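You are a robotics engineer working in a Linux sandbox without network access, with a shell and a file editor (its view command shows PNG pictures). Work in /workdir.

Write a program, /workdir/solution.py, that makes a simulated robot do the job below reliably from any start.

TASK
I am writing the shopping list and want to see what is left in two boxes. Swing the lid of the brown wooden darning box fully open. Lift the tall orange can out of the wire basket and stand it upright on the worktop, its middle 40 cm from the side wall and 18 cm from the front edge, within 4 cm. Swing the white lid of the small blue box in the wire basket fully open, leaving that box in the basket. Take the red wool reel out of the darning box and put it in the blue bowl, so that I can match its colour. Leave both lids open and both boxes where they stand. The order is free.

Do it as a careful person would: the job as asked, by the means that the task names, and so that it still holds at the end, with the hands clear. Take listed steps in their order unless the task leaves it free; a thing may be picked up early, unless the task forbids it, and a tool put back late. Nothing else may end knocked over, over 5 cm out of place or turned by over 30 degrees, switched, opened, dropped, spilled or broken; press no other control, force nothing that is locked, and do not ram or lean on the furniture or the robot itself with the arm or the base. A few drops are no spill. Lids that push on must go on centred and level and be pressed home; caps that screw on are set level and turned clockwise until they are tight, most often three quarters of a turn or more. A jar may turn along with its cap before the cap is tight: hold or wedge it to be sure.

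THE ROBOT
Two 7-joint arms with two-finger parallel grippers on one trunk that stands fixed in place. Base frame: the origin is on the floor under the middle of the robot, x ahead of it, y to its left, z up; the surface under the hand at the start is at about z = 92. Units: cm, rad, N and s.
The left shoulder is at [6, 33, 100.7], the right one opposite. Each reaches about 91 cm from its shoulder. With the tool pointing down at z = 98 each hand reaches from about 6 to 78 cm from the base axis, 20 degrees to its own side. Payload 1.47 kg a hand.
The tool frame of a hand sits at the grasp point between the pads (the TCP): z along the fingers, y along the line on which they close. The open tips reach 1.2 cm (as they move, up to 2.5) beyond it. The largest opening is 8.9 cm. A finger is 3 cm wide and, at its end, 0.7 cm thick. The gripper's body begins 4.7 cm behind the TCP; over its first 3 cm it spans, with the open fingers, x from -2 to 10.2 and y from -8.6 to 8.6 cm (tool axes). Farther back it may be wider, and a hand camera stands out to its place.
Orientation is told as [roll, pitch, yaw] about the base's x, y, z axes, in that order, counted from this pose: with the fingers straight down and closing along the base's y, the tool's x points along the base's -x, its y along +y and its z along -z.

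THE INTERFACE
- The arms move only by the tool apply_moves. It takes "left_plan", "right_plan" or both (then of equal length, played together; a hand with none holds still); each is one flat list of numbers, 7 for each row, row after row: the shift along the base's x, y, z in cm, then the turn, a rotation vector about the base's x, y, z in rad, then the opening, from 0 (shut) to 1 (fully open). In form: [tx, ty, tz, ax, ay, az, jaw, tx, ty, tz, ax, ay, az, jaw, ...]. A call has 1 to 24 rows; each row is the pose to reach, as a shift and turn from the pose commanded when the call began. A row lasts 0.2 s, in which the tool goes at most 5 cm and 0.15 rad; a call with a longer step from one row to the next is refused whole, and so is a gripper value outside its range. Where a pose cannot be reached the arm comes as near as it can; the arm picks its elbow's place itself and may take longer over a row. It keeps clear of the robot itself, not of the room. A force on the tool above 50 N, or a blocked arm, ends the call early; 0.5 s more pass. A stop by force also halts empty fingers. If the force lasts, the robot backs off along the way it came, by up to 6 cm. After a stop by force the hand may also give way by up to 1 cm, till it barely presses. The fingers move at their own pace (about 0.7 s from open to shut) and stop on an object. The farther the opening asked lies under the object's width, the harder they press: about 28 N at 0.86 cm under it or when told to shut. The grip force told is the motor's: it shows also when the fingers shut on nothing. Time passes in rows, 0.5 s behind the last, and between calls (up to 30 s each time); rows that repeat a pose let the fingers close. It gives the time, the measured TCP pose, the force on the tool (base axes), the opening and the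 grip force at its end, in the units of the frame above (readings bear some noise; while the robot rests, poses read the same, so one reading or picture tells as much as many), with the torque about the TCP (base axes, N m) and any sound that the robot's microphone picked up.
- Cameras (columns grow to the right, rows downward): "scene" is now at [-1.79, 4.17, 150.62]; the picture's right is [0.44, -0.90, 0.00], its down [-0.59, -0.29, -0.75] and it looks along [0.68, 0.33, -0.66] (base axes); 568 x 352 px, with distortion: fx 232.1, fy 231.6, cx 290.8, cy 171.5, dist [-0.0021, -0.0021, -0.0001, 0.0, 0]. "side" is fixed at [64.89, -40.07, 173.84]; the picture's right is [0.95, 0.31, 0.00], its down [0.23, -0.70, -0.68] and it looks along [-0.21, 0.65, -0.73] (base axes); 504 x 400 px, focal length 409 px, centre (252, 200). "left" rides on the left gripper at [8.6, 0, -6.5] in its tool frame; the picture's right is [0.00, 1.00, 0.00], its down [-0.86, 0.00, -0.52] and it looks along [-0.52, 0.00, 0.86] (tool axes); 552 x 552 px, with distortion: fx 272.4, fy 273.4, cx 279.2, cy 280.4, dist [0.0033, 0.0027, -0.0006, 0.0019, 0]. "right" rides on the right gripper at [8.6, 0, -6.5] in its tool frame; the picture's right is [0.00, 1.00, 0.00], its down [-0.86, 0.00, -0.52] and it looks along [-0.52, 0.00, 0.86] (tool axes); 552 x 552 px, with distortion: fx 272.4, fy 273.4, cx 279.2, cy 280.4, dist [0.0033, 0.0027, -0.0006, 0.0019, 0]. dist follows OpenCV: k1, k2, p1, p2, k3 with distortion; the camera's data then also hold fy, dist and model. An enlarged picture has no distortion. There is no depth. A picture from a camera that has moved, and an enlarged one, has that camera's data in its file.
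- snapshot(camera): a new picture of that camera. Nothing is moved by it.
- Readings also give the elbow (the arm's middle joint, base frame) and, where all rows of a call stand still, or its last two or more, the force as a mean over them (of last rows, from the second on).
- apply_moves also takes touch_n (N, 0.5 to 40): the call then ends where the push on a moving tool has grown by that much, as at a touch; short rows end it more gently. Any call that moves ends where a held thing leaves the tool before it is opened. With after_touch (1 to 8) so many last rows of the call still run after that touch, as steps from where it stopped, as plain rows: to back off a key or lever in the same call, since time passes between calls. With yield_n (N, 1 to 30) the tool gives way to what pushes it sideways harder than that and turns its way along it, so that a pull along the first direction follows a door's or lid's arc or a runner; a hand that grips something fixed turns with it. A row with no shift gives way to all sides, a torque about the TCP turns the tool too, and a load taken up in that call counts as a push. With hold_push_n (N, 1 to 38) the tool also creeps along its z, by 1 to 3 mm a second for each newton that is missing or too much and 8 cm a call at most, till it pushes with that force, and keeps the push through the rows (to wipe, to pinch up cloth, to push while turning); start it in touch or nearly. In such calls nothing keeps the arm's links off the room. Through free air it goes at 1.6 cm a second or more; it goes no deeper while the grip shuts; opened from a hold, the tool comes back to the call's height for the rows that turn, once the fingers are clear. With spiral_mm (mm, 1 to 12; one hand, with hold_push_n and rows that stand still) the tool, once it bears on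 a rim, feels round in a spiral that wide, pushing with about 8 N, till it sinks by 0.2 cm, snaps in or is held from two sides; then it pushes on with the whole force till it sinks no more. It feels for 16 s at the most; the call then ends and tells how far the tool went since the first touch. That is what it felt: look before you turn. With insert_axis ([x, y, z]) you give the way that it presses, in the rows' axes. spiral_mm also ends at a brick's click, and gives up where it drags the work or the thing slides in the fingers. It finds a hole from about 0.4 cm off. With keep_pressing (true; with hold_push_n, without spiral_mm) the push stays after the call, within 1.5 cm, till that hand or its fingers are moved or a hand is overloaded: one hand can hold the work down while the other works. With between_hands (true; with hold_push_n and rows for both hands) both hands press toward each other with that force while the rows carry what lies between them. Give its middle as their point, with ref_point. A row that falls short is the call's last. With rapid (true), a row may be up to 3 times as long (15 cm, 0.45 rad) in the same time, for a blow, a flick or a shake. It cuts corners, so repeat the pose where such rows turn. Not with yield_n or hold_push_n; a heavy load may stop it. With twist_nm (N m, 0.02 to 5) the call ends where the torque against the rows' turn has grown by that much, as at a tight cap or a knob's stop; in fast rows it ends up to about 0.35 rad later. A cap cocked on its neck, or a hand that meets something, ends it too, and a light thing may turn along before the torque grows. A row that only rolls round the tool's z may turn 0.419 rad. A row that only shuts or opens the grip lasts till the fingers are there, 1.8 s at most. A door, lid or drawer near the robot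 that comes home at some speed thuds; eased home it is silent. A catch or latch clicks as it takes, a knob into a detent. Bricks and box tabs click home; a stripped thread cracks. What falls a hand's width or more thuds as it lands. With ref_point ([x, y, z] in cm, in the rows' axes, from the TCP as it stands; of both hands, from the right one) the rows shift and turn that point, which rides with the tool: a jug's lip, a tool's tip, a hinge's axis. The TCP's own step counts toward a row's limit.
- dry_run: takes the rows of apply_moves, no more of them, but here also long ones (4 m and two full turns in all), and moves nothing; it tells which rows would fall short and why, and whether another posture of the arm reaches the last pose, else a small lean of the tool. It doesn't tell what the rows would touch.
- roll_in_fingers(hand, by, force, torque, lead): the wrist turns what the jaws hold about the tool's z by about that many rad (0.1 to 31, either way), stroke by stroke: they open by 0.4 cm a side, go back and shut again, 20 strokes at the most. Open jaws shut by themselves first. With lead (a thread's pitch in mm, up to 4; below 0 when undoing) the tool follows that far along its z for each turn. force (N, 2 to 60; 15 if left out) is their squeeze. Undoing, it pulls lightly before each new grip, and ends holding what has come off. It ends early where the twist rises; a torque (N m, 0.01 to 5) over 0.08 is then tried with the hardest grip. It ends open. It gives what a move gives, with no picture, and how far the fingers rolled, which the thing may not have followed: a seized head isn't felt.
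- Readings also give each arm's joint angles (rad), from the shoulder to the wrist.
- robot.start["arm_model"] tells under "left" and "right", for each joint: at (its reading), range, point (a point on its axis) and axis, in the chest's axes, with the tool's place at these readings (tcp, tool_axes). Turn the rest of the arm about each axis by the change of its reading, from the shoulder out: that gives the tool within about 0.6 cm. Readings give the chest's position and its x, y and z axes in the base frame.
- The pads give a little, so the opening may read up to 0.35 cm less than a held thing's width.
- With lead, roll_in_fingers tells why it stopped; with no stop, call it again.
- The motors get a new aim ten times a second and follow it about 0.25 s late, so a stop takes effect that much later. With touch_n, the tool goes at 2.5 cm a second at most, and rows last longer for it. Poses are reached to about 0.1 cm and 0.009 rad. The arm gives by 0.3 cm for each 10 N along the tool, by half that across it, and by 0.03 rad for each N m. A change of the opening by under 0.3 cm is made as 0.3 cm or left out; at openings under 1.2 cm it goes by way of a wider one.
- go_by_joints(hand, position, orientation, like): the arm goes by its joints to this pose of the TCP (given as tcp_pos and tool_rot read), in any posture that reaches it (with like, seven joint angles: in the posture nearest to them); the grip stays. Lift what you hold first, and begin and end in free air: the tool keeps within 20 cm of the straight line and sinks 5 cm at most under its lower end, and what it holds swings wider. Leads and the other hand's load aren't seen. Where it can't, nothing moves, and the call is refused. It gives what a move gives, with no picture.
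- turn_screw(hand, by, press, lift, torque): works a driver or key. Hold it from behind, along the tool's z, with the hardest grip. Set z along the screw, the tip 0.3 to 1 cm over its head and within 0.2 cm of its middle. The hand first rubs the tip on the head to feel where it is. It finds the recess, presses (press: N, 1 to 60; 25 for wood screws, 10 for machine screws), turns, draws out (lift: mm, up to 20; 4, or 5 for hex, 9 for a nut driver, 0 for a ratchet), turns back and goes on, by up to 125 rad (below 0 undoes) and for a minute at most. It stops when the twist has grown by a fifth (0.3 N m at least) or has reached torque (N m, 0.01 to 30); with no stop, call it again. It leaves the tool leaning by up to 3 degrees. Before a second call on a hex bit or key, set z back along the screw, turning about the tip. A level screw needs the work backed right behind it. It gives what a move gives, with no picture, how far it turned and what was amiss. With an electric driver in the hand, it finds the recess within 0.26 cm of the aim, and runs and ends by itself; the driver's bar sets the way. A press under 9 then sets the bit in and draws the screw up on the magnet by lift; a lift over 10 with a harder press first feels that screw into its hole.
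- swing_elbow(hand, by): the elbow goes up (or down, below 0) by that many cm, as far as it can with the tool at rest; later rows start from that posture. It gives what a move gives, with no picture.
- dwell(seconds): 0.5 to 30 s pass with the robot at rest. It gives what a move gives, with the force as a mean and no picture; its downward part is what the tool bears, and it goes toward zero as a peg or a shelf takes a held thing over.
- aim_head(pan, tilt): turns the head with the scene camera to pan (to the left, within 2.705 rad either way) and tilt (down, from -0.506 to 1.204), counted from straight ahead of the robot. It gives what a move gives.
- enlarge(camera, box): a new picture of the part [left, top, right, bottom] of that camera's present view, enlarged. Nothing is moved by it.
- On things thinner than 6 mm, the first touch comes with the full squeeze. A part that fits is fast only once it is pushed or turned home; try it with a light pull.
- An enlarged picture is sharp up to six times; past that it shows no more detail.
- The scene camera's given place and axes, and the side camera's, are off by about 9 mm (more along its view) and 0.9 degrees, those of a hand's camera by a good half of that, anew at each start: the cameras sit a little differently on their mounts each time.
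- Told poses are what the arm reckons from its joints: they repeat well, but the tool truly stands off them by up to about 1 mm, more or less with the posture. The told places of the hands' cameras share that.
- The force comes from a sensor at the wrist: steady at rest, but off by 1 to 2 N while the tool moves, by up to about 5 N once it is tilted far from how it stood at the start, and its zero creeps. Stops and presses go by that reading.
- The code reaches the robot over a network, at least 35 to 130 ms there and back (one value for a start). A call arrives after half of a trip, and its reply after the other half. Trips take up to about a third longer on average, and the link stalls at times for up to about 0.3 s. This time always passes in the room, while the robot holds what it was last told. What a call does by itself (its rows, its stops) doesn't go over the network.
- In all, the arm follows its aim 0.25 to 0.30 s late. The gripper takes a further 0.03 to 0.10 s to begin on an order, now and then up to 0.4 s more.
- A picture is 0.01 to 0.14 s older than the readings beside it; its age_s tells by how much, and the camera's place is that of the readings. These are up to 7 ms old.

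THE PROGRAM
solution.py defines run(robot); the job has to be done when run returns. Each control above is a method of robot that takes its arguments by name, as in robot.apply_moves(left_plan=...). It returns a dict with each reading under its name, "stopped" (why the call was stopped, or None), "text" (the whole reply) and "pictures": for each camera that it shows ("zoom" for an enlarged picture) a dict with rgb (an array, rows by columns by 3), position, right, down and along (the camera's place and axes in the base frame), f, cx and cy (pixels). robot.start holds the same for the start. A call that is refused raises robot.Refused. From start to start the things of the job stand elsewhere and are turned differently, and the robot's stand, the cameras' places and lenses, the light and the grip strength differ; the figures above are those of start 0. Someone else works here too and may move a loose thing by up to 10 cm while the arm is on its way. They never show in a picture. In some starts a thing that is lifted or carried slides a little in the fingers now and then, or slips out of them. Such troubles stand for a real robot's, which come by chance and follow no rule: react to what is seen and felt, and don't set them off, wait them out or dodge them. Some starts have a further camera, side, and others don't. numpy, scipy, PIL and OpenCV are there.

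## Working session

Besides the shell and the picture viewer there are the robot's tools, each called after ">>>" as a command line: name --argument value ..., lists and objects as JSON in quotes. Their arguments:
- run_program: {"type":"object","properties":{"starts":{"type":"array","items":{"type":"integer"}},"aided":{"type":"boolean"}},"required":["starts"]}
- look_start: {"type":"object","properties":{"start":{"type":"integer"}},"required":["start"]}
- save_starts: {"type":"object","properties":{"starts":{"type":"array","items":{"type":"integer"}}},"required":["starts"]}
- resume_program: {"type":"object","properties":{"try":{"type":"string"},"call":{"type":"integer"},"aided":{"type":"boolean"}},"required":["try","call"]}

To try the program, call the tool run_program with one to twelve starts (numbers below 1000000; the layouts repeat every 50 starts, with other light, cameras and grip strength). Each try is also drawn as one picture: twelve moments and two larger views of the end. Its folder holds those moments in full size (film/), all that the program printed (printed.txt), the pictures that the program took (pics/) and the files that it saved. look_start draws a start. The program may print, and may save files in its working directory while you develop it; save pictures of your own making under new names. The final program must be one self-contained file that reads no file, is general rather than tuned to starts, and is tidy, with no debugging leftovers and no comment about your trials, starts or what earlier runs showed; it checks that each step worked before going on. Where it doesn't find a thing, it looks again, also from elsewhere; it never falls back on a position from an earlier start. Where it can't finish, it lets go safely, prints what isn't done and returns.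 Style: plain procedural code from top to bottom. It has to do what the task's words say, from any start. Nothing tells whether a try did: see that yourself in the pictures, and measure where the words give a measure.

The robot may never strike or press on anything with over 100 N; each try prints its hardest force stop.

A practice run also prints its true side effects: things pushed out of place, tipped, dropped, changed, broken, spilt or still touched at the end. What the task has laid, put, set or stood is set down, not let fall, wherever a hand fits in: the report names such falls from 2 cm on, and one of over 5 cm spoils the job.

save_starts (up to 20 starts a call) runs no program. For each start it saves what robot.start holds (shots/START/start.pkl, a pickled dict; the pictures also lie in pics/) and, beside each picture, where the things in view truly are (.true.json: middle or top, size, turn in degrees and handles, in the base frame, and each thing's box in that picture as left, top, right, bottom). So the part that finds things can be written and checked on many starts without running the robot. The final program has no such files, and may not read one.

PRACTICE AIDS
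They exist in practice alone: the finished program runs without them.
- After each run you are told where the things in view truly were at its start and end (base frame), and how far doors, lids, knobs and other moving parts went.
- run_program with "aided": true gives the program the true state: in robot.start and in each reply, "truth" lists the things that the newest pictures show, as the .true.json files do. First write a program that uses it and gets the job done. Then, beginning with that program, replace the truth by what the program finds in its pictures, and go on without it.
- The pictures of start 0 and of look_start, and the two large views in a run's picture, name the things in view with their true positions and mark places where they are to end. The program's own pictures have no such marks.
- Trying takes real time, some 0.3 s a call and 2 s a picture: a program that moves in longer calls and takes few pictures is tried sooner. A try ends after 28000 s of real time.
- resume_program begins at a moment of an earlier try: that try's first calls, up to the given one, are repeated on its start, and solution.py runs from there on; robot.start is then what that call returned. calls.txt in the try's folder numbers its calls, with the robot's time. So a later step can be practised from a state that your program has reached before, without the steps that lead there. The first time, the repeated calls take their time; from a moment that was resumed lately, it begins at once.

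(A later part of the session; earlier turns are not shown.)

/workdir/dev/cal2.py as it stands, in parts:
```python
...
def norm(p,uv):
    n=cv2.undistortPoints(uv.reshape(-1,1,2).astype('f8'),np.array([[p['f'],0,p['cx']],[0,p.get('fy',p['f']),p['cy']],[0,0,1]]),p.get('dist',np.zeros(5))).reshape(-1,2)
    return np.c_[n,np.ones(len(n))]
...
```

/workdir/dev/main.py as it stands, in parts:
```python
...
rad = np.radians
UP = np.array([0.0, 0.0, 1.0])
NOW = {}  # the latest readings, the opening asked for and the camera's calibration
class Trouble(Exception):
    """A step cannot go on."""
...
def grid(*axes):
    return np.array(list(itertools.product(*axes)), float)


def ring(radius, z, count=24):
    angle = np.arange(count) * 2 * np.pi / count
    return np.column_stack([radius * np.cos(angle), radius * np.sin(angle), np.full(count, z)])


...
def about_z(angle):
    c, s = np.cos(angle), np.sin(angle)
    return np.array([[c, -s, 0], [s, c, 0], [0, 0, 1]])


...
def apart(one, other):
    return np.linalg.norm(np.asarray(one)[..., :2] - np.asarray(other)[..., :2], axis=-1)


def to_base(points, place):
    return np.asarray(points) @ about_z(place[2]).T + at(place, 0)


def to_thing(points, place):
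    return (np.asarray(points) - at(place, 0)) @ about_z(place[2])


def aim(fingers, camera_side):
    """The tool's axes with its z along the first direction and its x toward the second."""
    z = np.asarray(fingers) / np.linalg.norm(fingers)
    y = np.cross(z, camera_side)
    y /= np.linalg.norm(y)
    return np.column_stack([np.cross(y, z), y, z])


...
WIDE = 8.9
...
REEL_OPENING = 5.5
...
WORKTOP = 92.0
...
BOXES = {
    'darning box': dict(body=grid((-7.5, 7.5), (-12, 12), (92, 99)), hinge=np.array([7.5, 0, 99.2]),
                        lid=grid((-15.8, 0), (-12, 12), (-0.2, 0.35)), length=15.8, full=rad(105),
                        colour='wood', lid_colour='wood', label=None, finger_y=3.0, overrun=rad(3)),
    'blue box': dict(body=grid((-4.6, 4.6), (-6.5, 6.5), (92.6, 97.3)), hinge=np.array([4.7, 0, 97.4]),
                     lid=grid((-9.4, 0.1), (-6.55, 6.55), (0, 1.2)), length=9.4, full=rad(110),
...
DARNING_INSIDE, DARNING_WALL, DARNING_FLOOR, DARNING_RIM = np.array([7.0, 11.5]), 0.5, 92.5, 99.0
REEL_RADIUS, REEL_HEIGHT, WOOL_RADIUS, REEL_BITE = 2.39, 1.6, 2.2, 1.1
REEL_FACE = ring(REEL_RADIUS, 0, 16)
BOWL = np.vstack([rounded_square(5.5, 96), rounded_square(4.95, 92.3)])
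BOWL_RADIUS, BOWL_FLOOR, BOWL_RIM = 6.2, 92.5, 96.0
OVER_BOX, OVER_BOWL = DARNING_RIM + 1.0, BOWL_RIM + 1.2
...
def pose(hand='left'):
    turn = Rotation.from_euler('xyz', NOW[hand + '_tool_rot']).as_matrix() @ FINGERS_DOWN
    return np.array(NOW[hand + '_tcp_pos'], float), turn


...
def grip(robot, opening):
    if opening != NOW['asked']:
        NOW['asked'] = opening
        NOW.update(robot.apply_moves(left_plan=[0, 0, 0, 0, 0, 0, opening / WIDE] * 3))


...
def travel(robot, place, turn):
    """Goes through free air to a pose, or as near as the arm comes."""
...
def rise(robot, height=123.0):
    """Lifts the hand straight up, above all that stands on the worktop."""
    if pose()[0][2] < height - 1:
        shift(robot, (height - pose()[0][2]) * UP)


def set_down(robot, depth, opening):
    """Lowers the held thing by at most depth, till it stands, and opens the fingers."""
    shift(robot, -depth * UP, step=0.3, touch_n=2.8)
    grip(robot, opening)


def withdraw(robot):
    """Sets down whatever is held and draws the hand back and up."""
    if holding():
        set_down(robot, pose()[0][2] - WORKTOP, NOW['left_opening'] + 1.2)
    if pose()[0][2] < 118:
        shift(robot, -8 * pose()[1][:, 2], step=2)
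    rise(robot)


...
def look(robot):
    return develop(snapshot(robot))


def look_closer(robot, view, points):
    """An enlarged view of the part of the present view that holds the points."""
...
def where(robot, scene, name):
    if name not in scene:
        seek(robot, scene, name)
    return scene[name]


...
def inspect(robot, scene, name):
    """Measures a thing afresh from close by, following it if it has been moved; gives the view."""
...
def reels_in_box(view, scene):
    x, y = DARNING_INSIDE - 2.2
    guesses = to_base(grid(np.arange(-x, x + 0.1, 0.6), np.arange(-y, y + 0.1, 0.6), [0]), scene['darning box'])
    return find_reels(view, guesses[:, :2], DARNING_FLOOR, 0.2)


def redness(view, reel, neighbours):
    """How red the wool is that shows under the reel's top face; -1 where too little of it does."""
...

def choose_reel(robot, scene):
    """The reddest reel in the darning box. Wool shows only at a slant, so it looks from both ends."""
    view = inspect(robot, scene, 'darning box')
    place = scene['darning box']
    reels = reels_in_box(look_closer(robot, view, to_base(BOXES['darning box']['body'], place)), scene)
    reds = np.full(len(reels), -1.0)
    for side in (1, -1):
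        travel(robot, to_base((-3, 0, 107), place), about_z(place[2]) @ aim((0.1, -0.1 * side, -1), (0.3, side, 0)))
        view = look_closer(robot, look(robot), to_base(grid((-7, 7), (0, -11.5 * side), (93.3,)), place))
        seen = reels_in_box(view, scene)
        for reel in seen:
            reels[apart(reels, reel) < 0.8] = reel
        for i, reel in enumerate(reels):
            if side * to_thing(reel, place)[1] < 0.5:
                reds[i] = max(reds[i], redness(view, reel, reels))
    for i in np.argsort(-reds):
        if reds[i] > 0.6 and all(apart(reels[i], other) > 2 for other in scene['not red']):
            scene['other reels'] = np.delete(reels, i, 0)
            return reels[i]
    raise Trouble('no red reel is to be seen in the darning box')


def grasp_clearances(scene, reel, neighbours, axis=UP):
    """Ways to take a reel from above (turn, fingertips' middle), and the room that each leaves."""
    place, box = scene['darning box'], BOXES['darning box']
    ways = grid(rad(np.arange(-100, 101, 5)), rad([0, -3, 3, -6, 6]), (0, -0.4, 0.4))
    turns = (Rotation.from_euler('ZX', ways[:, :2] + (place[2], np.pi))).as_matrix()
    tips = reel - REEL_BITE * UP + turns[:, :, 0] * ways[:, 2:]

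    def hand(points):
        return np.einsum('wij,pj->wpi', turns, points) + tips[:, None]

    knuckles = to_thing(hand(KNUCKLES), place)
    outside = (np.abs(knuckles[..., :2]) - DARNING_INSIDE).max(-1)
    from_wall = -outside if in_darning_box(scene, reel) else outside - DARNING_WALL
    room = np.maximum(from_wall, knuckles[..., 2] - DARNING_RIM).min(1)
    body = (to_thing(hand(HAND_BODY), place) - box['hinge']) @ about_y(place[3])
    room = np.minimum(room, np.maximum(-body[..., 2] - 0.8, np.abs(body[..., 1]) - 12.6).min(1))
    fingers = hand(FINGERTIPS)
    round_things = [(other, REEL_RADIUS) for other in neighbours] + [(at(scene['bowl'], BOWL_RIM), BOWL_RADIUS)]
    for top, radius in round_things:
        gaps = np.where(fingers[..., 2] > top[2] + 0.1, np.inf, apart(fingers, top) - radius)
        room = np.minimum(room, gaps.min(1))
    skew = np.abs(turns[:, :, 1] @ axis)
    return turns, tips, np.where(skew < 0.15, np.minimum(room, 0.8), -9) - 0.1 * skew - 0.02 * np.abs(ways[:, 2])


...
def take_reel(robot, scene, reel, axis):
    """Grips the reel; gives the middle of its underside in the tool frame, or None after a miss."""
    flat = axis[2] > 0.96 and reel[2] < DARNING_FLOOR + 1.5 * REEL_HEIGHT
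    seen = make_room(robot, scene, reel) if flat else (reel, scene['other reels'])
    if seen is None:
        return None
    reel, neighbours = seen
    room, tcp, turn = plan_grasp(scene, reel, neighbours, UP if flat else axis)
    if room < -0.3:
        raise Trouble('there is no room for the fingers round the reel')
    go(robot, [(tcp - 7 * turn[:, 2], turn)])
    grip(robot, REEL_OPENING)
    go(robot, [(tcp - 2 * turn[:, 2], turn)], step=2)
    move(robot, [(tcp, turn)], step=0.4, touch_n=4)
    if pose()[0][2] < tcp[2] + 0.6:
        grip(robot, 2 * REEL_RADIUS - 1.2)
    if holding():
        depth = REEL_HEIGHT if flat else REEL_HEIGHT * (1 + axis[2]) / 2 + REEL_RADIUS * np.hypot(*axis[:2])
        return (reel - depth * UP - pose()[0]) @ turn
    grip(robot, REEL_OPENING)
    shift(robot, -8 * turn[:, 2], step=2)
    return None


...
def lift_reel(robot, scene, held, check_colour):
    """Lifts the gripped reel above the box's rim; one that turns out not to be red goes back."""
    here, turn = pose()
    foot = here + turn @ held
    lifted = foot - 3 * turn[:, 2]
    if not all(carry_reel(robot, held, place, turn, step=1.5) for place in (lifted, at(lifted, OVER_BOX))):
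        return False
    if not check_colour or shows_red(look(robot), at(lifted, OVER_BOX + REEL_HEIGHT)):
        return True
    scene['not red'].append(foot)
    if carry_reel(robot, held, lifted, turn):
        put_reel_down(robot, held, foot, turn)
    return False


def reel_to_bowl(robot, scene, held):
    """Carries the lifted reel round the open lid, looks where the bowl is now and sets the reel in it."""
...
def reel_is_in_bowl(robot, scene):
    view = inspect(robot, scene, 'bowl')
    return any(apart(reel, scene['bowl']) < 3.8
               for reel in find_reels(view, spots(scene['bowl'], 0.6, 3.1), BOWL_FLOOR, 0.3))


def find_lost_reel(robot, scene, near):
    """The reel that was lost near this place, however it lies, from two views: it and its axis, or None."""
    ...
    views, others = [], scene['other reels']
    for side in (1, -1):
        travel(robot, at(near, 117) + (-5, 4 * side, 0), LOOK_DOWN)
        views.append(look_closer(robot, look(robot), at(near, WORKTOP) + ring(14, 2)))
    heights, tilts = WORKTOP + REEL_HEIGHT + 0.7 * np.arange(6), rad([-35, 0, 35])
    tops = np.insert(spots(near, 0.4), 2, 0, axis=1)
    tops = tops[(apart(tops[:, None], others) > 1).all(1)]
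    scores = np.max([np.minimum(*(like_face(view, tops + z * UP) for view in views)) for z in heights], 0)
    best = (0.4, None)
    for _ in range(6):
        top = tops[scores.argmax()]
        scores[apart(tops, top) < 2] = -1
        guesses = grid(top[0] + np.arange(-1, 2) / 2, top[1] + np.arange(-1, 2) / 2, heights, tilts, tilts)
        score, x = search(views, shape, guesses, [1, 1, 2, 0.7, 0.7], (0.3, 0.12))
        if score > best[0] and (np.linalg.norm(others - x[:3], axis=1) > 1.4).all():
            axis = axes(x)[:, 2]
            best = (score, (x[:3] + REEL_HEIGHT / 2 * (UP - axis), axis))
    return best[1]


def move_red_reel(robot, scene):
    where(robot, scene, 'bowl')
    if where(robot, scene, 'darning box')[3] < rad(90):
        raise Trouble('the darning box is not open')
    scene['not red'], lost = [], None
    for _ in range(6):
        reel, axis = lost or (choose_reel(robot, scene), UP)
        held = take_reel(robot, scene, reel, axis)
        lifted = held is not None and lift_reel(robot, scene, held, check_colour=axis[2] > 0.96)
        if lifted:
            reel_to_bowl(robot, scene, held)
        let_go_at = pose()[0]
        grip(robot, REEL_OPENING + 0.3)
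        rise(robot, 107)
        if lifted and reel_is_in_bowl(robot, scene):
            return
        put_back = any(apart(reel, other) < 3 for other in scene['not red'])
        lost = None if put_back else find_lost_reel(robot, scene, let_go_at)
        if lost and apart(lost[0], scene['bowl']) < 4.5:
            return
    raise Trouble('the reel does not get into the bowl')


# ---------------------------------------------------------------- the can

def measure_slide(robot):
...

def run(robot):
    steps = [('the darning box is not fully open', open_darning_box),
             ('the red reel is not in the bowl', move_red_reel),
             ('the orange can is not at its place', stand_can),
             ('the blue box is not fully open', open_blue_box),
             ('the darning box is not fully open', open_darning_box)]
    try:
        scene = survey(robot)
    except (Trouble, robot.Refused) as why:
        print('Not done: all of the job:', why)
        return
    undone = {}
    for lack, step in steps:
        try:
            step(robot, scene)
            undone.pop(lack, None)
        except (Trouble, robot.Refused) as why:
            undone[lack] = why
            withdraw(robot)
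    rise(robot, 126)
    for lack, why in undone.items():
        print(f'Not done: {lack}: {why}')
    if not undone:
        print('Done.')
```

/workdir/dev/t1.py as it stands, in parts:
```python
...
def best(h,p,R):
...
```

```bash
cd /workdir/dev; python - <<'EOF'
s=open('main.py').read()
def rep(a,b,n=1):
    global s
    assert s.count(a)==n,(a,s.count(a))
    s=s.replace(a,b)
rep("    best = (0.4, None)\n","    best = (0.35, None)\n")
rep("if score > best[0] and (np.linalg.norm(others - x[:3], axis=1) > 1.4).all():","if score > best[0] and x[2] < DARNING_RIM - 1 and (np.linalg.norm(others - x[:3], axis=1) > 1.4).all():")
a=s.index("def choose_reel("); b=s.index("def grasp_clearances(")
s=s[:a]+'''def rate_reels(robot, scene, farther):
    """The reels in the darning box and their redness. Wool shows only at a slant, so it looks from both ends."""
    view = inspect(robot, scene, 'darning box')
    place = scene['darning box']
    reels = reels_in_box(look_closer(robot, view, to_base(BOXES['darning box']['body'], place)), scene)
    reds = np.full(len(reels), -1.0)
    for side in (1, -1):
        turn = about_z(place[2]) @ aim((0.1, -0.1 * side, -1), (0.3, side, 0))
        travel(robot, to_base((-3, farther * side, 107), place), turn)
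        view = look_closer(robot, look(robot), to_base(grid((-7, 7), (0, -11.5 * side), (93.3,)), place))
        for reel in reels_in_box(view, scene):
            reels[apart(reels, reel) < 0.8] = reel
        for i, reel in enumerate(reels):
            if side * to_thing(reel, place)[1] < 0.5:
                reds[i] = max(reds[i], redness(view, reel, reels))
    return reels, reds


def choose_reel(robot, scene):
    """The reddest reel in the darning box, of those that have not been put back."""
    for farther in (0, 3):
        reels, reds = rate_reels(robot, scene, farther)
        for i in np.argsort(-reds):
            if reds[i] > 0.6 and all(apart(reels[i], other) > 2 for other in scene['put back']):
                scene['other reels'] = np.delete(reels, i, 0)
                return reels[i]
    raise Trouble('no red reel is to be seen in the darning box')


'''+s[b:]
a=s.index("def move_red_reel("); b=s.index("# ---------------------------------------------------------------- the can")
s=s[:a]+'''def move_red_reel(robot, scene):
    where(robot, scene, 'bowl')
    if where(robot, scene, 'darning box')[3] < rad(90):
        raise Trouble('the darning box is not open')
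    scene['put back'], lost = [], None
    for _ in range(6):
        reel, axis = lost or (choose_reel(robot, scene), UP)
        held = take_reel(robot, scene, reel, axis)
        if held is not None and lift_reel(robot, scene, held, check_colour=axis[2] > FLAT):
            reel_to_bowl(robot, scene, held)
        let_go_at = pose()[0]
        grip(robot, REEL_OPENING + 0.3)
        rise(robot, 107)
        if (held is None and not lost) or any(apart(let_go_at, other) < 2 for other in scene['put back']):
            lost = None
            continue
        if reel_is_in_bowl(robot, scene):
            return
        lost = find_lost_reel(robot, scene, let_go_at) or find_lost_reel(robot, scene, scene['bowl'][:2] - (12, 0))
        if lost and apart(lost[0], scene['bowl']) < 4.5:
            return
    raise Trouble('the reel does not get into the bowl')


'''+s[b:]
rep("scene['not red'].append(foot)","scene['put back'].append(foot)")
rep("flat = axis[2] > 0.96 and","flat = axis[2] > FLAT and")
rep("REEL_FACE = ring(REEL_RADIUS, 0, 16)\n","REEL_FACE = ring(REEL_RADIUS, 0, 16)\nFLAT = np.cos(rad(16))  # a reel whose axis has more z than this lies flat\n")
open('main.py','w').write(s)
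EOF
python -m pyflakes main.py; awk 'length>120' main.py; cp main.py ../solution.py; wc -l main.py
```

```text
1080 main.py
python3.13: No module named pyflakes
```

```bash
cd /workdir/dev; python - <<'EOF'
s=open('main.py').read()
def rep(a,b,n=1):
    global s
    assert s.count(a)==n,(a,s.count(a))
    s=s.replace(a,b)
rep("set_down(robot, pose()[0][2] - WORKTOP, NOW['left_opening'] + 1.2)","set_down(robot, pose()[0][2] - WORKTOP, min(NOW['left_opening'] + 1.2, WIDE))")
rep("""def run(robot):
    steps""","""def run(robot):
    \"\"\"Does the steps in turn; the last one makes sure that the first lid has stayed open.\"\"\"
    steps""")
open('main.py','w').write(s)
EOF
python - <<'EOF'
import ast,builtins
src=open('/workdir/dev/main.py').read(); t=ast.parse(src)
names=[n.id for n in ast.walk(t) if isinstance(n,ast.Name) and isinstance(n.ctx,ast.Load)]
defs=[n.name for n in t.body if isinstance(n,(ast.FunctionDef,ast.ClassDef))]+[x.id for n in t.body if isinstance(n,ast.Assign) for tt in n.targets for x in ast.walk(tt) if isinstance(x,ast.Name)]
print('unused',[d for d in defs if d not in names])
for f in ast.walk(t):
    if isinstance(f,ast.FunctionDef):
        loads={n.id for n in ast.walk(f) if isinstance(n,ast.Name) and isinstance(n.ctx,ast.Load)}
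        st={n.id for n in ast.walk(f) if isinstance(n,ast.Name) and isinstance(n.ctx,ast.Store)}|{a.arg for g in ast.walk(f) if isinstance(g,(ast.FunctionDef,ast.Lambda)) for a in g.args.args}
        if st-loads-{'_'}: print(f.name,'unused',st-loads)
        inner={g.name for g in ast.walk(f) if isinstance(g,ast.FunctionDef)}
        if f in t.body:
            und=loads-st-set(defs)-set(dir(builtins))-inner-{'np','cv2','itertools','least_squares','minimize','Rotation','options','axes','why'}
            if und: print(f.name,'undefined',und)
EOF
cp main.py ../solution.py; md5sum ../solution.py
```

```text
unused ['run']
bc52e22f89c142fc3544d0a5e1847bcb  ../solution.py
```

>>> run_program --starts '[100,104,105,109,110,113,114,119,130,141,142,143]'

```text
start 100: the program ran to its end; ended at 183 s after 143 calls; force stops 0; side effects: none; picture: runs/024_start100/film.png
truly, at the start (base frame, cm): darning box lid middle [51.6, 4.0, 99.4], turned to -0.0 degrees (shut 0.0, open 105.0); deodorant can middle [79.6, 48.1, 102.5], turned -40.0 degrees; corner worktop top [50.0, 20.0, 92.0], turned -90.0 degrees; cotton bud box lid middle [72.1, 54.9, 99.9], turned to 24.3 degrees (shut 0.0, open 110.0); wool bowl top [66.0, 24.0, 92.5], turned -90.0 degrees; darning box middle [52.0, 4.0, 95.5], turned -90.0 degrees
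truly, at the end (base frame, cm): darning box lid middle [61.9, 4.0, 106.7], turned to 105.0 degrees (shut 0.0, open 105.0); deodorant can middle [45.0, 29.6, 102.1], turned -24.0 degrees; corner worktop top [50.0, 20.0, 92.0], turned -90.0 degrees; cotton bud box lid middle [78.8, 55.0, 101.6], turned to 110.0 degrees (shut 0.0, open 110.0); darning wool reel middle [66.0, 24.0, 93.3], turned -105.0 degrees; wool bowl top [66.0, 24.0, 92.5], turned -90.0 degrees; deodorant can button middle [45.0, 29.6, 113.0], slid to -0.0 (shut 0.0, open 0.3); darning box middle [52.1, 4.0, 95.5], turned -90.0 degrees; darning wool reel middle [49.0, 6.6, 93.3], turned 58.0 degrees; darning wool reel middle [48.9, 1.2, 93.3], turned -19.0 degrees; darning wool reel middle [55.3, 6.6, 93.3], turned -122.0 degrees; darning wool reel middle [55.3, 1.4, 93.3], turned -14.0 degrees; darning wool reel middle [48.8, 12.4, 93.3], turned -123.0 degrees; darning wool reel middle [55.3, 12.3, 93.3], turned -41.0 degrees; darning wool reel middle [55.2, -4.5, 93.3], turned -140.0 degrees; hand soap bottle pump middle [85.2, 2.3, 108.4], slid to -0.0 (shut 0.0, open 1.3)
truly, parts that move: darning box lid turns from 0 (shut) to 105 (open) degrees: -0 at the start, -0 to 105 on the way, 105 at the end; cotton bud box lid turns from 0 (shut) to 110 (open) degrees: 24.3 at the start, 24.3 to 110 on the way, 110 at the end; deodorant can button slides from 0 (shut) to 3 (open) mm: -0 at the start, -0 to -0 on the way, -0 at the end; hand soap bottle pump slides from 0 (shut) to 13 (open) mm: -0 at the start, -0 to -0 on the way, -0 at the end; air freshener can button slides from 0 (shut) to 3 (open) mm: -0 at the start, -0 to -0 on the way, -0 at the end
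Done.

start 104: the program ran to its end; ended at 192 s after 148 calls; force stops 0; side effects: none; picture: runs/024_start104/film.png
truly, at the start (base frame, cm): darning box lid middle [51.6, 0.1, 99.4], turned to -0.0 degrees (shut 0.0, open 105.0); deodorant can middle [79.6, 44.2, 102.5], turned -40.0 degrees; corner worktop top [50.0, 20.0, 92.0], turned -90.0 degrees; cotton bud box lid middle [72.1, 51.0, 99.9], turned to 24.3 degrees (shut 0.0, open 110.0); wool bowl top [66.0, 20.1, 92.5], turned -90.0 degrees; darning box middle [52.0, 0.1, 95.5], turned -90.0 degrees
truly, at the end (base frame, cm): darning box lid middle [61.9, 0.1, 106.7], turned to 105.0 degrees (shut 0.0, open 105.0); deodorant can middle [44.4, 30.0, 102.1], turned -23.0 degrees; corner worktop top [50.0, 20.0, 92.0], turned -90.0 degrees; cotton bud box lid middle [78.6, 51.1, 101.6], turned to 110.0 degrees (shut 0.0, open 110.0); darning wool reel middle [65.9, 20.2, 93.3], turned -104.0 degrees; wool bowl top [66.0, 20.1, 92.5], turned -90.0 degrees; darning box middle [52.2, 0.1, 95.5], turned -90.0 degrees; darning wool reel middle [49.0, 2.6, 93.3], turned 58.0 degrees; deodorant can button middle [44.4, 30.0, 113.0], slid to -0.0 (shut 0.0, open 0.3); darning wool reel middle [49.0, -2.8, 93.3], turned -19.0 degrees; darning wool reel middle [55.3, 2.7, 93.3], turned -122.0 degrees; darning wool reel middle [55.4, -2.5, 93.3], turned -14.0 degrees; darning wool reel middle [48.8, 8.4, 93.3], turned -123.0 degrees; darning wool reel middle [55.4, 8.4, 93.3], turned -41.0 degrees; darning wool reel middle [55.3, -8.4, 93.3], turned -140.0 degrees; hand soap bottle pump middle [85.2, 2.3, 108.4], slid to -0.0 (shut 0.0, open 1.3)
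truly, parts that move: darning box lid turns from 0 (shut) to 105 (open) degrees: -0 at the start, -0 to 105 on the way, 105 at the end; cotton bud box lid turns from 0 (shut) to 110 (open) degrees: 24.3 at the start, 24.3 to 110 on the way, 110 at the end; deodorant can button slides from 0 (shut) to 3 (open) mm: -0 at the start, -0 to -0 on the way, -0 at the end; hand soap bottle pump slides from 0 (shut) to 13 (open) mm: -0 at the start, -0 to -0 on the way, -0 at the end; tap lever turns from 0 (shut) to 28 (open) degrees: -0 at the start, -0 to -0 on the way, -0 at the end; air freshener can button slides from 0 (shut) to 3 (open) mm: -0 at the start, -0 to -0 on the way, -0 at the end
Done.

start 105: the program ran to its end; ended at 170 s after 143 calls; force stops 0; side effects: none; picture: runs/024_start105/film.png
truly, at the start (base frame, cm): darning box lid middle [51.6, 8.6, 99.4], turned to -0.0 degrees (shut 0.0, open 105.0); deodorant can middle [79.6, 52.7, 102.5], turned -40.0 degrees; corner worktop top [50.0, 25.0, 92.0], turned -90.0 degrees; cotton bud box lid middle [72.1, 59.5, 99.9], turned to 24.3 degrees (shut 0.0, open 110.0); wool bowl top [66.0, 28.6, 92.5], turned -90.0 degrees; darning box middle [52.0, 8.6, 95.5], turned -90.0 degrees
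truly, at the end (base frame, cm): darning box lid middle [62.0, 8.5, 106.7], turned to 105.0 degrees (shut 0.0, open 105.0); deodorant can middle [44.7, 34.8, 102.1], turned -28.0 degrees; corner worktop top [50.0, 25.0, 92.0], turned -90.0 degrees; cotton bud box lid middle [78.7, 59.6, 101.6], turned to 110.0 degrees (shut 0.0, open 110.0); darning wool reel middle [65.8, 28.7, 93.3], turned -103.0 degrees; wool bowl top [66.0, 28.6, 92.5], turned -90.0 degrees; deodorant can button middle [44.7, 34.8, 113.0], slid to -0.0 (shut 0.0, open 0.3); darning box middle [52.2, 8.6, 95.5], turned -90.0 degrees; darning wool reel middle [49.1, 11.1, 93.3], turned 58.0 degrees; darning wool reel middle [49.0, 5.7, 93.3], turned -19.0 degrees; darning wool reel middle [55.4, 11.1, 93.3], turned -122.0 degrees; darning wool reel middle [55.4, 5.9, 93.3], turned -14.0 degrees; darning wool reel middle [48.9, 16.9, 93.3], turned -123.0 degrees; darning wool reel middle [55.4, 16.9, 93.3], turned -41.0 degrees; darning wool reel middle [55.3, 0.1, 93.3], turned -140.0 degrees; hand soap bottle pump middle [85.2, 7.3, 108.4], slid to -0.0 (shut 0.0, open 1.3)
truly, parts that move: darning box lid turns from 0 (shut) to 105 (open) degrees: -0 at the start, -0 to 105 on the way, 105 at the end; cotton bud box lid turns from 0 (shut) to 110 (open) degrees: 24.3 at the start, 24.3 to 110 on the way, 110 at the end; deodorant can button slides from 0 (shut) to 3 (open) mm: -0 at the start, -0 to -0 on the way, -0 at the end; hand soap bottle pump slides from 0 (shut) to 13 (open) mm: -0 at the start, -0 to -0 on the way, -0 at the end; tap lever turns from 0 (shut) to 28 (open) degrees: -0 at the start, -0 to -0 on the way, -0 at the end; air freshener can button slides from 0 (shut) to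 3 (open) mm: -0 at the start, -0 to -0 on the way, -0 at the end
Done.

start 109: the program ran to its end; ended at 175 s after 142 calls; force stops 0; side effects: none; picture: runs/024_start109/film.png
truly, at the start (base frame, cm): darning box lid middle [56.6, 0.8, 99.4], turned to -0.0 degrees (shut 0.0, open 105.0); deodorant can middle [84.6, 44.9, 102.5], turned -40.0 degrees; corner worktop top [55.0, 20.0, 92.0], turned -90.0 degrees; cotton bud box lid middle [77.1, 51.7, 99.9], turned to 24.3 degrees (shut 0.0, open 110.0); wool bowl top [71.0, 20.8, 92.5], turned -90.0 degrees; darning box middle [57.0, 0.8, 95.5], turned -90.0 degrees
truly, at the end (base frame, cm): darning box lid middle [67.0, 0.7, 106.7], turned to 105.0 degrees (shut 0.0, open 105.0); deodorant can middle [50.1, 29.4, 102.1], turned -28.0 degrees; corner worktop top [55.0, 20.0, 92.0], turned -90.0 degrees; cotton bud box lid middle [83.6, 51.8, 101.6], turned to 110.0 degrees (shut 0.0, open 110.0); darning wool reel middle [71.0, 20.7, 93.3], turned -104.0 degrees; wool bowl top [71.0, 20.8, 92.5], turned -90.0 degrees; deodorant can button middle [50.1, 29.4, 113.0], slid to -0.0 (shut 0.0, open 0.3); darning box middle [57.2, 0.8, 95.5], turned -90.0 degrees; darning wool reel middle [54.1, 3.4, 93.3], turned 58.0 degrees; darning wool reel middle [54.0, -2.0, 93.3], turned -19.0 degrees; darning wool reel middle [60.4, 3.3, 93.3], turned -122.0 degrees; darning wool reel middle [60.4, -1.9, 93.3], turned -14.0 degrees; darning wool reel middle [53.9, 9.2, 93.3], turned -123.0 degrees; darning wool reel middle [60.4, 9.1, 93.3], turned -41.0 degrees; darning wool reel middle [60.3, -7.7, 93.3], turned -140.0 degrees; hand soap bottle pump middle [90.2, 2.3, 108.4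], slid to -0.0 (shut 0.0, open 1.3)
truly, parts that move: darning box lid turns from 0 (shut) to 105 (open) degrees: -0 at the start, -0 to 105 on the way, 105 at the end; cotton bud box lid turns from 0 (shut) to 110 (open) degrees: 24.3 at the start, 24.3 to 110 on the way, 110 at the end; deodorant can button slides from 0 (shut) to 3 (open) mm: -0 at the start, -0 to -0 on the way, -0 at the end; hand soap bottle pump slides from 0 (shut) to 13 (open) mm: -0 at the start, -0 to -0 on the way, -0 at the end; tap lever turns from 0 (shut) to 28 (open) degrees: -0 at the start, -0 to -0 on the way, -0 at the end; air freshener can button slides from 0 (shut) to 3 (open) mm: -0 at the start, -0 to -0 on the way, -0 at the end
Done.

start 110: the program ran to its end; ended at 170 s after 141 calls; force stops 0; side effects: none; picture: runs/024_start110/film.png
truly, at the start (base frame, cm): darning box lid middle [56.6, 7.0, 99.4], turned to -0.0 degrees (shut 0.0, open 105.0); deodorant can middle [84.6, 51.1, 102.5], turned -40.0 degrees; corner worktop top [55.0, 25.0, 92.0], turned -90.0 degrees; cotton bud box lid middle [77.1, 57.9, 99.9], turned to 24.3 degrees (shut 0.0, open 110.0); wool bowl top [71.0, 27.0, 92.5], turned -90.0 degrees; darning box middle [57.0, 7.0, 95.5], turned -90.0 degrees
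truly, at the end (base frame, cm): darning box lid middle [66.9, 7.0, 106.7], turned to 105.0 degrees (shut 0.0, open 105.0); deodorant can middle [49.7, 34.4, 102.1], turned -24.0 degrees; corner worktop top [55.0, 25.0, 92.0], turned -90.0 degrees; cotton bud box lid middle [83.7, 58.0, 101.6], turned to 110.0 degrees (shut 0.0, open 110.0); darning wool reel middle [71.0, 27.1, 93.3], turned -103.0 degrees; wool bowl top [71.0, 27.0, 92.5], turned -90.0 degrees; deodorant can button middle [49.7, 34.4, 113.0], slid to -0.0 (shut 0.0, open 0.3); darning box middle [57.2, 7.0, 95.5], turned -90.0 degrees; darning wool reel middle [54.0, 9.5, 93.3], turned 58.0 degrees; darning wool reel middle [54.0, 4.1, 93.3], turned -19.0 degrees; darning wool reel middle [60.3, 9.5, 93.3], turned -122.0 degrees; darning wool reel middle [60.4, 4.3, 93.3], turned -14.0 degrees; darning wool reel middle [53.8, 15.3, 93.3], turned -123.0 degrees; darning wool reel middle [60.4, 15.3, 93.3], turned -41.0 degrees; darning wool reel middle [60.3, -1.5, 93.3], turned -140.0 degrees; hand soap bottle pump middle [90.2, 7.3, 108.4], slid to -0.0 (shut 0.0, open 1.3)
truly, parts that move: darning box lid turns from 0 (shut) to 105 (open) degrees: -0 at the start, -0 to 105 on the way, 105 at the end; cotton bud box lid turns from 0 (shut) to 110 (open) degrees: 24.3 at the start, 24.3 to 110 on the way, 110 at the end; deodorant can button slides from 0 (shut) to 3 (open) mm: -0 at the start, -0 to -0 on the way, -0 at the end; hand soap bottle pump slides from 0 (shut) to 13 (open) mm: -0 at the start, -0 to -0 on the way, -0 at the end; tap lever turns from 0 (shut) to 28 (open) degrees: -0 at the start, -0 to -0 on the way, -0 at the end; air freshener can button slides from 0 (shut) to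 3 (open) mm: -0 at the start, -0 to -0 on the way, -0 at the end
Done.

start 113: the program ran to its end; ended at 183 s after 143 calls; force stops 0; side effects: none; picture: runs/024_start113/film.png
truly, at the start (base frame, cm): darning box lid middle [46.6, 9.4, 99.4], turned to -0.0 degrees (shut 0.0, open 105.0); deodorant can middle [74.6, 53.5, 102.5], turned -40.0 degrees; corner worktop top [45.0, 25.0, 92.0], turned -90.0 degrees; cotton bud box lid middle [67.1, 60.3, 99.9], turned to 24.3 degrees (shut 0.0, open 110.0); wool bowl top [61.0, 29.4, 92.5], turned -90.0 degrees; darning box middle [47.0, 9.4, 95.5], turned -90.0 degrees
truly, at the end (base frame, cm): darning box lid middle [57.0, 9.3, 106.7], turned to 105.0 degrees (shut 0.0, open 105.0); deodorant can middle [40.0, 34.9, 102.1], turned -28.0 degrees; corner worktop top [45.0, 25.0, 92.0], turned -90.0 degrees; cotton bud box lid middle [73.7, 60.4, 101.6], turned to 110.0 degrees (shut 0.0, open 110.0); darning wool reel middle [60.9, 29.4, 93.3], turned -99.0 degrees; wool bowl top [61.0, 29.4, 92.5], turned -90.0 degrees; deodorant can button middle [40.0, 34.9, 113.0], slid to -0.0 (shut 0.0, open 0.3); darning box middle [47.2, 9.4, 95.5], turned -90.0 degrees; darning wool reel middle [44.1, 12.0, 93.3], turned 58.0 degrees; darning wool reel middle [44.0, 6.6, 93.3], turned -19.0 degrees; darning wool reel middle [50.4, 11.9, 93.3], turned -122.0 degrees; darning wool reel middle [50.4, 6.8, 93.3], turned -14.0 degrees; darning wool reel middle [43.9, 17.8, 93.3], turned -123.0 degrees; darning wool reel middle [50.3, 0.9, 93.3], turned -140.0 degrees; darning wool reel middle [50.4, 17.7, 93.3], turned -41.0 degrees; hand soap bottle pump middle [80.2, 7.3, 108.4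], slid to -0.0 (shut 0.0, open 1.3)
truly, parts that move: darning box lid turns from 0 (shut) to 105 (open) degrees: -0 at the start, -0 to 105 on the way, 105 at the end; cotton bud box lid turns from 0 (shut) to 110 (open) degrees: 24.3 at the start, 24.3 to 110 on the way, 110 at the end; deodorant can button slides from 0 (shut) to 3 (open) mm: -0 at the start, -0 to -0 on the way, -0 at the end; hand soap bottle pump slides from 0 (shut) to 13 (open) mm: -0 at the start, -0 to -0 on the way, -0 at the end; air freshener can button slides from 0 (shut) to 3 (open) mm: -0 at the start, -0 to -0 on the way, -0 at the end
Done.

start 114: the program ran to its end; ended at 206 s after 159 calls; force stops 0; side effects: none; picture: runs/024_start114/film.png
truly, at the start (base frame, cm): darning box lid middle [56.6, 6.2, 99.4], turned to -0.0 degrees (shut 0.0, open 105.0); deodorant can middle [84.6, 50.3, 102.5], turned -40.0 degrees; corner worktop top [55.0, 25.0, 92.0], turned -90.0 degrees; cotton bud box lid middle [77.1, 57.1, 99.9], turned to 24.3 degrees (shut 0.0, open 110.0); wool bowl top [71.0, 26.2, 92.5], turned -90.0 degrees; darning box middle [57.0, 6.2, 95.5], turned -90.0 degrees
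truly, at the end (base frame, cm): darning box lid middle [67.0, 6.1, 106.7], turned to 105.0 degrees (shut 0.0, open 105.0); deodorant can middle [49.7, 34.6, 102.1], turned -29.0 degrees; corner worktop top [55.0, 25.0, 92.0], turned -90.0 degrees; cotton bud box lid middle [83.6, 57.3, 101.6], turned to 110.0 degrees (shut 0.0, open 110.0); darning wool reel middle [71.1, 26.4, 93.3], turned -105.0 degrees; wool bowl top [71.0, 26.2, 92.5], turned -90.0 degrees; deodorant can button middle [49.7, 34.6, 113.0], slid to -0.0 (shut 0.0, open 0.3); darning box middle [57.2, 6.2, 95.5], turned -91.0 degrees; darning wool reel middle [54.1, 8.8, 93.3], turned 57.0 degrees; darning wool reel middle [54.0, 3.5, 93.3], turned -19.0 degrees; darning wool reel middle [60.4, 8.7, 93.3], turned -122.0 degrees; darning wool reel middle [60.4, 3.6, 93.3], turned -14.0 degrees; darning wool reel middle [54.0, 14.6, 93.3], turned -123.0 degrees; darning wool reel middle [60.5, 14.5, 93.3], turned -41.0 degrees; darning wool reel middle [60.3, -2.3, 93.3], turned -141.0 degrees; hand soap bottle pump middle [90.2, 7.3, 108.4], slid to -0.0 (shut 0.0, open 1.3)
truly, parts that move: darning box lid turns from 0 (shut) to 105 (open) degrees: -0 at the start, -0 to 105 on the way, 105 at the end; cotton bud box lid turns from 0 (shut) to 110 (open) degrees: 24.3 at the start, 24.3 to 110 on the way, 110 at the end; deodorant can button slides from 0 (shut) to 3 (open) mm: -0 at the start, -0 to -0 on the way, -0 at the end; hand soap bottle pump slides from 0 (shut) to 13 (open) mm: -0 at the start, -0 to -0 on the way, -0 at the end; tap lever turns from 0 (shut) to 28 (open) degrees: -0 at the start, -0 to -0 on the way, -0 at the end; air freshener can button slides from 0 (shut) to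 3 (open) mm: -0 at the start, -0 to -0 on the way, -0 at the end
Done.

start 119: the program ran to its end; ended at 183 s after 150 calls; force stops 0; side effects: none; picture: runs/024_start119/film.png
truly, at the start (base frame, cm): darning box lid middle [42.6, 13.0, 99.4], turned to -0.0 degrees (shut 0.0, open 105.0); deodorant can middle [70.6, 57.1, 102.5], turned -40.0 degrees; cotton bud box lid middle [63.1, 63.9, 99.9], turned to 24.3 degrees (shut 0.0, open 110.0); wool bowl top [57.0, 33.0, 92.5], turned -90.0 degrees; darning box middle [43.0, 13.0, 95.5], turned -90.0 degrees
truly, at the end (base frame, cm): darning box lid middle [53.0, 12.9, 106.7], turned to 105.0 degrees (shut 0.0, open 105.0); deodorant can middle [39.9, 34.7, 102.1], turned -25.0 degrees; corner worktop top [45.0, 25.0, 92.0], turned -90.0 degrees; cotton bud box lid middle [69.6, 64.0, 101.6], turned to 110.0 degrees (shut 0.0, open 110.0); darning wool reel middle [57.0, 32.9, 93.3], turned -120.0 degrees; wool bowl top [57.0, 33.0, 92.5], turned -90.0 degrees; deodorant can button middle [39.9, 34.7, 113.0], slid to -0.0 (shut 0.0, open 0.3); darning box middle [43.2, 13.0, 95.5], turned -90.0 degrees; darning wool reel middle [40.1, 15.6, 93.3], turned 58.0 degrees; darning wool reel middle [40.0, 10.2, 93.3], turned -19.0 degrees; darning wool reel middle [46.4, 15.5, 93.3], turned -122.0 degrees; darning wool reel middle [46.4, 10.3, 93.3], turned -14.0 degrees; darning wool reel middle [39.9, 21.4, 93.3], turned -123.0 degrees; darning wool reel middle [46.4, 21.3, 93.3], turned -41.0 degrees; darning wool reel middle [46.3, 4.5, 93.3], turned -140.0 degrees; wool bowl middle [57.0, 33.0, 94.0], turned -90.0 degrees
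truly, parts that move: darning box lid turns from 0 (shut) to 105 (open) degrees: -0 at the start, -0 to 105 on the way, 105 at the end; cotton bud box lid turns from 0 (shut) to 110 (open) degrees: 24.3 at the start, 24.3 to 110 on the way, 110 at the end; deodorant can button slides from 0 (shut) to 3 (open) mm: -0 at the start, -0 to -0 on the way, -0 at the end; air freshener can button slides from 0 (shut) to 3 (open) mm: -0 at the start, -0 to -0 on the way, -0 at the end; hand soap bottle pump slides from 0 (shut) to 13 (open) mm: -0 at the start, -0 to -0 on the way, -0 at the end
Done.

start 130: the program ran to its end; ended at 173 s after 140 calls; force stops 0; side effects: none; picture: runs/024_start130/film.png
truly, at the start (base frame, cm): darning box lid middle [56.6, -1.7, 99.4], turned to -0.0 degrees (shut 0.0, open 105.0); deodorant can middle [84.6, 42.4, 102.5], turned -40.0 degrees; corner worktop top [55.0, 20.0, 92.0], turned -90.0 degrees; cotton bud box lid middle [77.1, 49.2, 99.9], turned to 24.3 degrees (shut 0.0, open 110.0); wool bowl top [71.0, 18.3, 92.5], turned -90.0 degrees; darning box middle [57.0, -1.7, 95.5], turned -90.0 degrees
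truly, at the end (base frame, cm): darning box lid middle [67.0, -1.7, 106.7], turned to 105.0 degrees (shut 0.0, open 105.0); deodorant can middle [49.7, 29.4, 102.1], turned -26.0 degrees; corner worktop top [55.0, 20.0, 92.0], turned -90.0 degrees; cotton bud box lid middle [83.7, 49.3, 101.6], turned to 109.9 degrees (shut 0.0, open 110.0); darning wool reel middle [71.0, 18.4, 93.3], turned -98.0 degrees; wool bowl top [71.0, 18.3, 92.5], turned -90.0 degrees; darning box middle [57.2, -1.7, 95.5], turned -90.0 degrees; darning wool reel middle [54.1, 0.9, 93.3], turned 58.0 degrees; darning wool reel middle [54.1, -4.5, 93.3], turned -19.0 degrees; darning wool reel middle [60.4, 0.9, 93.3], turned -122.0 degrees; darning wool reel middle [60.5, -4.3, 93.3], turned -14.0 degrees; darning wool reel middle [53.9, 6.7, 93.3], turned -123.0 degrees; deodorant can button middle [49.7, 29.4, 113.0], slid to -0.0 (shut 0.0, open 0.3); darning wool reel middle [60.5, 6.6, 93.3], turned -41.0 degrees; darning wool reel middle [60.3, -10.2, 93.3], turned -140.0 degrees; hand soap bottle pump middle [90.2, 2.3, 108.4], slid to -0.0 (shut 0.0, open 1.3)
truly, parts that move: darning box lid turns from 0 (shut) to 105 (open) degrees: -0 at the start, -0 to 105 on the way, 105 at the end; cotton bud box lid turns from 0 (shut) to 110 (open) degrees: 24.3 at the start, 24.3 to 110 on the way, 109.9 at the end; deodorant can button slides from 0 (shut) to 3 (open) mm: -0 at the start, -0 to -0 on the way, -0 at the end; hand soap bottle pump slides from 0 (shut) to 13 (open) mm: -0 at the start, -0 to -0 on the way, -0 at the end; tap lever turns from 0 (shut) to 28 (open) degrees: -0 at the start, -0 to -0 on the way, -0 at the end; tap spout turns from 0 (shut) to -70 (open)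 degrees: 0 at the start, 0 to 0 on the way, 0 at the end; air freshener can button slides from 0 (shut) to 3 (open) mm: -0 at the start, -0 to -0 on the way, -0 at the end
Done.

start 141: the program ran to its end; ended at 178 s after 141 calls; force stops 0; side effects: none; picture: runs/024_start141/film.png
truly, at the start (base frame, cm): darning box lid middle [43.0, 8.0, 99.4], turned to -0.0 degrees (shut 0.0, open 105.0); deodorant can middle [71.0, 52.1, 102.5], turned -40.0 degrees; corner worktop top [50.0, 20.0, 92.0], turned -90.0 degrees; cotton bud box lid middle [63.5, 58.9, 99.9], turned to 24.3 degrees (shut 0.0, open 110.0); wool bowl top [57.4, 28.0, 92.5], turned -90.0 degrees; darning box middle [43.4, 8.0, 95.5], turned -90.0 degrees
truly, at the end (base frame, cm): darning box lid middle [53.3, 7.9, 106.7], turned to 105.0 degrees (shut 0.0, open 105.0); deodorant can middle [44.9, 29.4, 102.1], turned -28.0 degrees; corner worktop top [50.0, 20.0, 92.0], turned -90.0 degrees; cotton bud box lid middle [70.1, 59.0, 101.6], turned to 110.0 degrees (shut 0.0, open 110.0); darning wool reel middle [57.4, 27.8, 93.3], turned -103.0 degrees; wool bowl top [57.4, 28.0, 92.5], turned -90.0 degrees; deodorant can button middle [44.9, 29.4, 113.0], slid to -0.0 (shut 0.0, open 0.3); darning box middle [43.6, 8.0, 95.5], turned -90.0 degrees; darning wool reel middle [40.4, 10.5, 93.3], turned 58.0 degrees; darning wool reel middle [40.4, 5.1, 93.3], turned -19.0 degrees; darning wool reel middle [46.7, 10.5, 93.3], turned -122.0 degrees; darning wool reel middle [46.8, 5.3, 93.3], turned -14.0 degrees; darning wool reel middle [40.2, 16.3, 93.3], turned -123.0 degrees; darning wool reel middle [46.8, 16.3, 93.3], turned -41.0 degrees; darning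 wool reel middle [46.7, -0.5, 93.3], turned -140.0 degrees; wool bowl middle [57.4, 28.0, 94.0], turned -90.0 degrees
truly, parts that move: darning box lid turns from 0 (shut) to 105 (open) degrees: -0 at the start, -0 to 105 on the way, 105 at the end; cotton bud box lid turns from 0 (shut) to 110 (open) degrees: 24.3 at the start, 24.3 to 110 on the way, 110 at the end; deodorant can button slides from 0 (shut) to 3 (open) mm: -0 at the start, -0 to -0 on the way, -0 at the end; air freshener can button slides from 0 (shut) to 3 (open) mm: -0 at the start, -0 to -0 on the way, -0 at the end; hand soap bottle pump slides from 0 (shut) to 13 (open) mm: -0 at the start, -0 to -0 on the way, -0 at the end
Done.

start 142: the program ran to its end; ended at 178 s after 143 calls; force stops 0; side effects: none; picture: runs/024_start142/film.png
truly, at the start (base frame, cm): darning box lid middle [49.2, 8.0, 99.4], turned to -0.0 degrees (shut 0.0, open 105.0); deodorant can middle [77.2, 52.1, 102.5], turned -40.0 degrees; corner worktop top [50.0, 20.0, 92.0], turned -90.0 degrees; cotton bud box lid middle [69.7, 58.9, 99.9], turned to 24.3 degrees (shut 0.0, open 110.0); wool bowl top [63.6, 28.0, 92.5], turned -90.0 degrees; darning box middle [49.6, 8.0, 95.5], turned -90.0 degrees; deodorant can button middle [77.2, 52.1, 113.4], slid to -0.0 (shut 0.0, open 0.3); wool bowl middle [63.6, 28.0, 94.0], turned -90.0 degrees
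truly, at the end (base frame, cm): darning box lid middle [59.6, 7.9, 106.7], turned to 105.0 degrees (shut 0.0, open 105.0); deodorant can middle [44.5, 29.6, 102.1], turned -28.0 degrees; corner worktop top [50.0, 20.0, 92.0], turned -90.0 degrees; cotton bud box lid middle [76.2, 59.0, 101.6], turned to 110.0 degrees (shut 0.0, open 110.0); darning wool reel middle [63.7, 28.1, 93.3], turned -105.0 degrees; wool bowl top [63.6, 28.0, 92.5], turned -90.0 degrees; deodorant can button middle [44.5, 29.6, 113.0], slid to -0.0 (shut 0.0, open 0.3); darning box middle [49.8, 8.0, 95.5], turned -90.0 degrees; darning wool reel middle [46.7, 10.6, 93.3], turned 58.0 degrees; darning wool reel middle [46.6, 5.2, 93.3], turned -19.0 degrees; darning wool reel middle [52.9, 10.5, 93.3], turned -122.0 degrees; darning wool reel middle [53.0, 5.3, 93.3], turned -14.0 degrees; darning wool reel middle [46.5, 16.4, 93.3], turned -123.0 degrees; darning wool reel middle [53.0, 16.3, 93.3], turned -41.0 degrees; darning wool reel middle [52.9, -0.5, 93.3], turned -140.0 degrees; wool bowl middle [63.6, 28.0, 94.0], turned -90.0 degrees
truly, parts that move: darning box lid turns from 0 (shut) to 105 (open) degrees: -0 at the start, -0 to 105 on the way, 105 at the end; cotton bud box lid turns from 0 (shut) to 110 (open) degrees: 24.3 at the start, 24.3 to 110 on the way, 110 at the end; deodorant can button slides from 0 (shut) to 3 (open) mm: -0 at the start, -0 to -0 on the way, -0 at the end; hand soap bottle pump slides from 0 (shut) to 13 (open) mm: -0 at the start, -0 to -0 on the way, -0 at the end; air freshener can button slides from 0 (shut) to 3 (open) mm: -0 at the start, -0 to -0 on the way, -0 at the end
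Done.

start 143: the program ran to its end; ended at 209 s after 163 calls; force stops 0; side effects: none; picture: runs/024_start143/film.png
truly, at the start (base frame, cm): darning box lid middle [51.9, 13.0, 99.4], turned to -0.0 degrees (shut 0.0, open 105.0); deodorant can middle [79.9, 57.1, 102.5], turned -40.0 degrees; corner worktop top [55.0, 25.0, 92.0], turned -90.0 degrees; cotton bud box lid middle [72.4, 63.9, 99.9], turned to 24.3 degrees (shut 0.0, open 110.0); wool bowl top [66.3, 33.0, 92.5], turned -90.0 degrees; darning box middle [52.3, 13.0, 95.5], turned -90.0 degrees
truly, at the end (base frame, cm): darning box lid middle [62.2, 13.0, 106.7], turned to 105.0 degrees (shut 0.0, open 105.0); deodorant can middle [49.7, 34.6, 102.1], turned -20.0 degrees; corner worktop top [55.0, 25.0, 92.0], turned -90.0 degrees; cotton bud box lid middle [79.2, 64.1, 101.6], turned to 110.0 degrees (shut 0.0, open 110.0); darning wool reel middle [66.2, 32.9, 93.3], turned -104.0 degrees; wool bowl top [66.3, 33.0, 92.5], turned -90.0 degrees; deodorant can button middle [49.7, 34.6, 113.0], slid to -0.0 (shut 0.0, open 0.3); darning box middle [52.5, 13.0, 95.5], turned -90.0 degrees; darning wool reel middle [49.3, 15.6, 93.3], turned 58.0 degrees; darning wool reel middle [49.2, 10.2, 93.3], turned -19.0 degrees; darning wool reel middle [55.6, 15.6, 93.3], turned -122.0 degrees; darning wool reel middle [55.7, 10.4, 93.3], turned -14.0 degrees; darning wool reel middle [49.2, 21.4, 93.3], turned -123.0 degrees; darning wool reel middle [55.7, 21.3, 93.3], turned -41.0 degrees; darning wool reel middle [55.5, 4.5, 93.3], turned -140.0 degrees; wool bowl middle [66.3, 33.0, 94.0], turned -90.0 degrees
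truly, parts that move: darning box lid turns from 0 (shut) to 105 (open) degrees: -0 at the start, -0 to 105 on the way, 105 at the end; cotton bud box lid turns from 0 (shut) to 110 (open) degrees: 24.3 at the start, 24.2 to 110 on the way, 110 at the end; deodorant can button slides from 0 (shut) to 3 (open) mm: -0 at the start, -0 to -0 on the way, -0 at the end; hand soap bottle pump slides from 0 (shut) to 13 (open) mm: -0 at the start, -0 to -0 on the way, -0 at the end; air freshener can button slides from 0 (shut) to 3 (open) mm: -0 at the start, -0 to -0 on the way, -0 at the end
Done.
```

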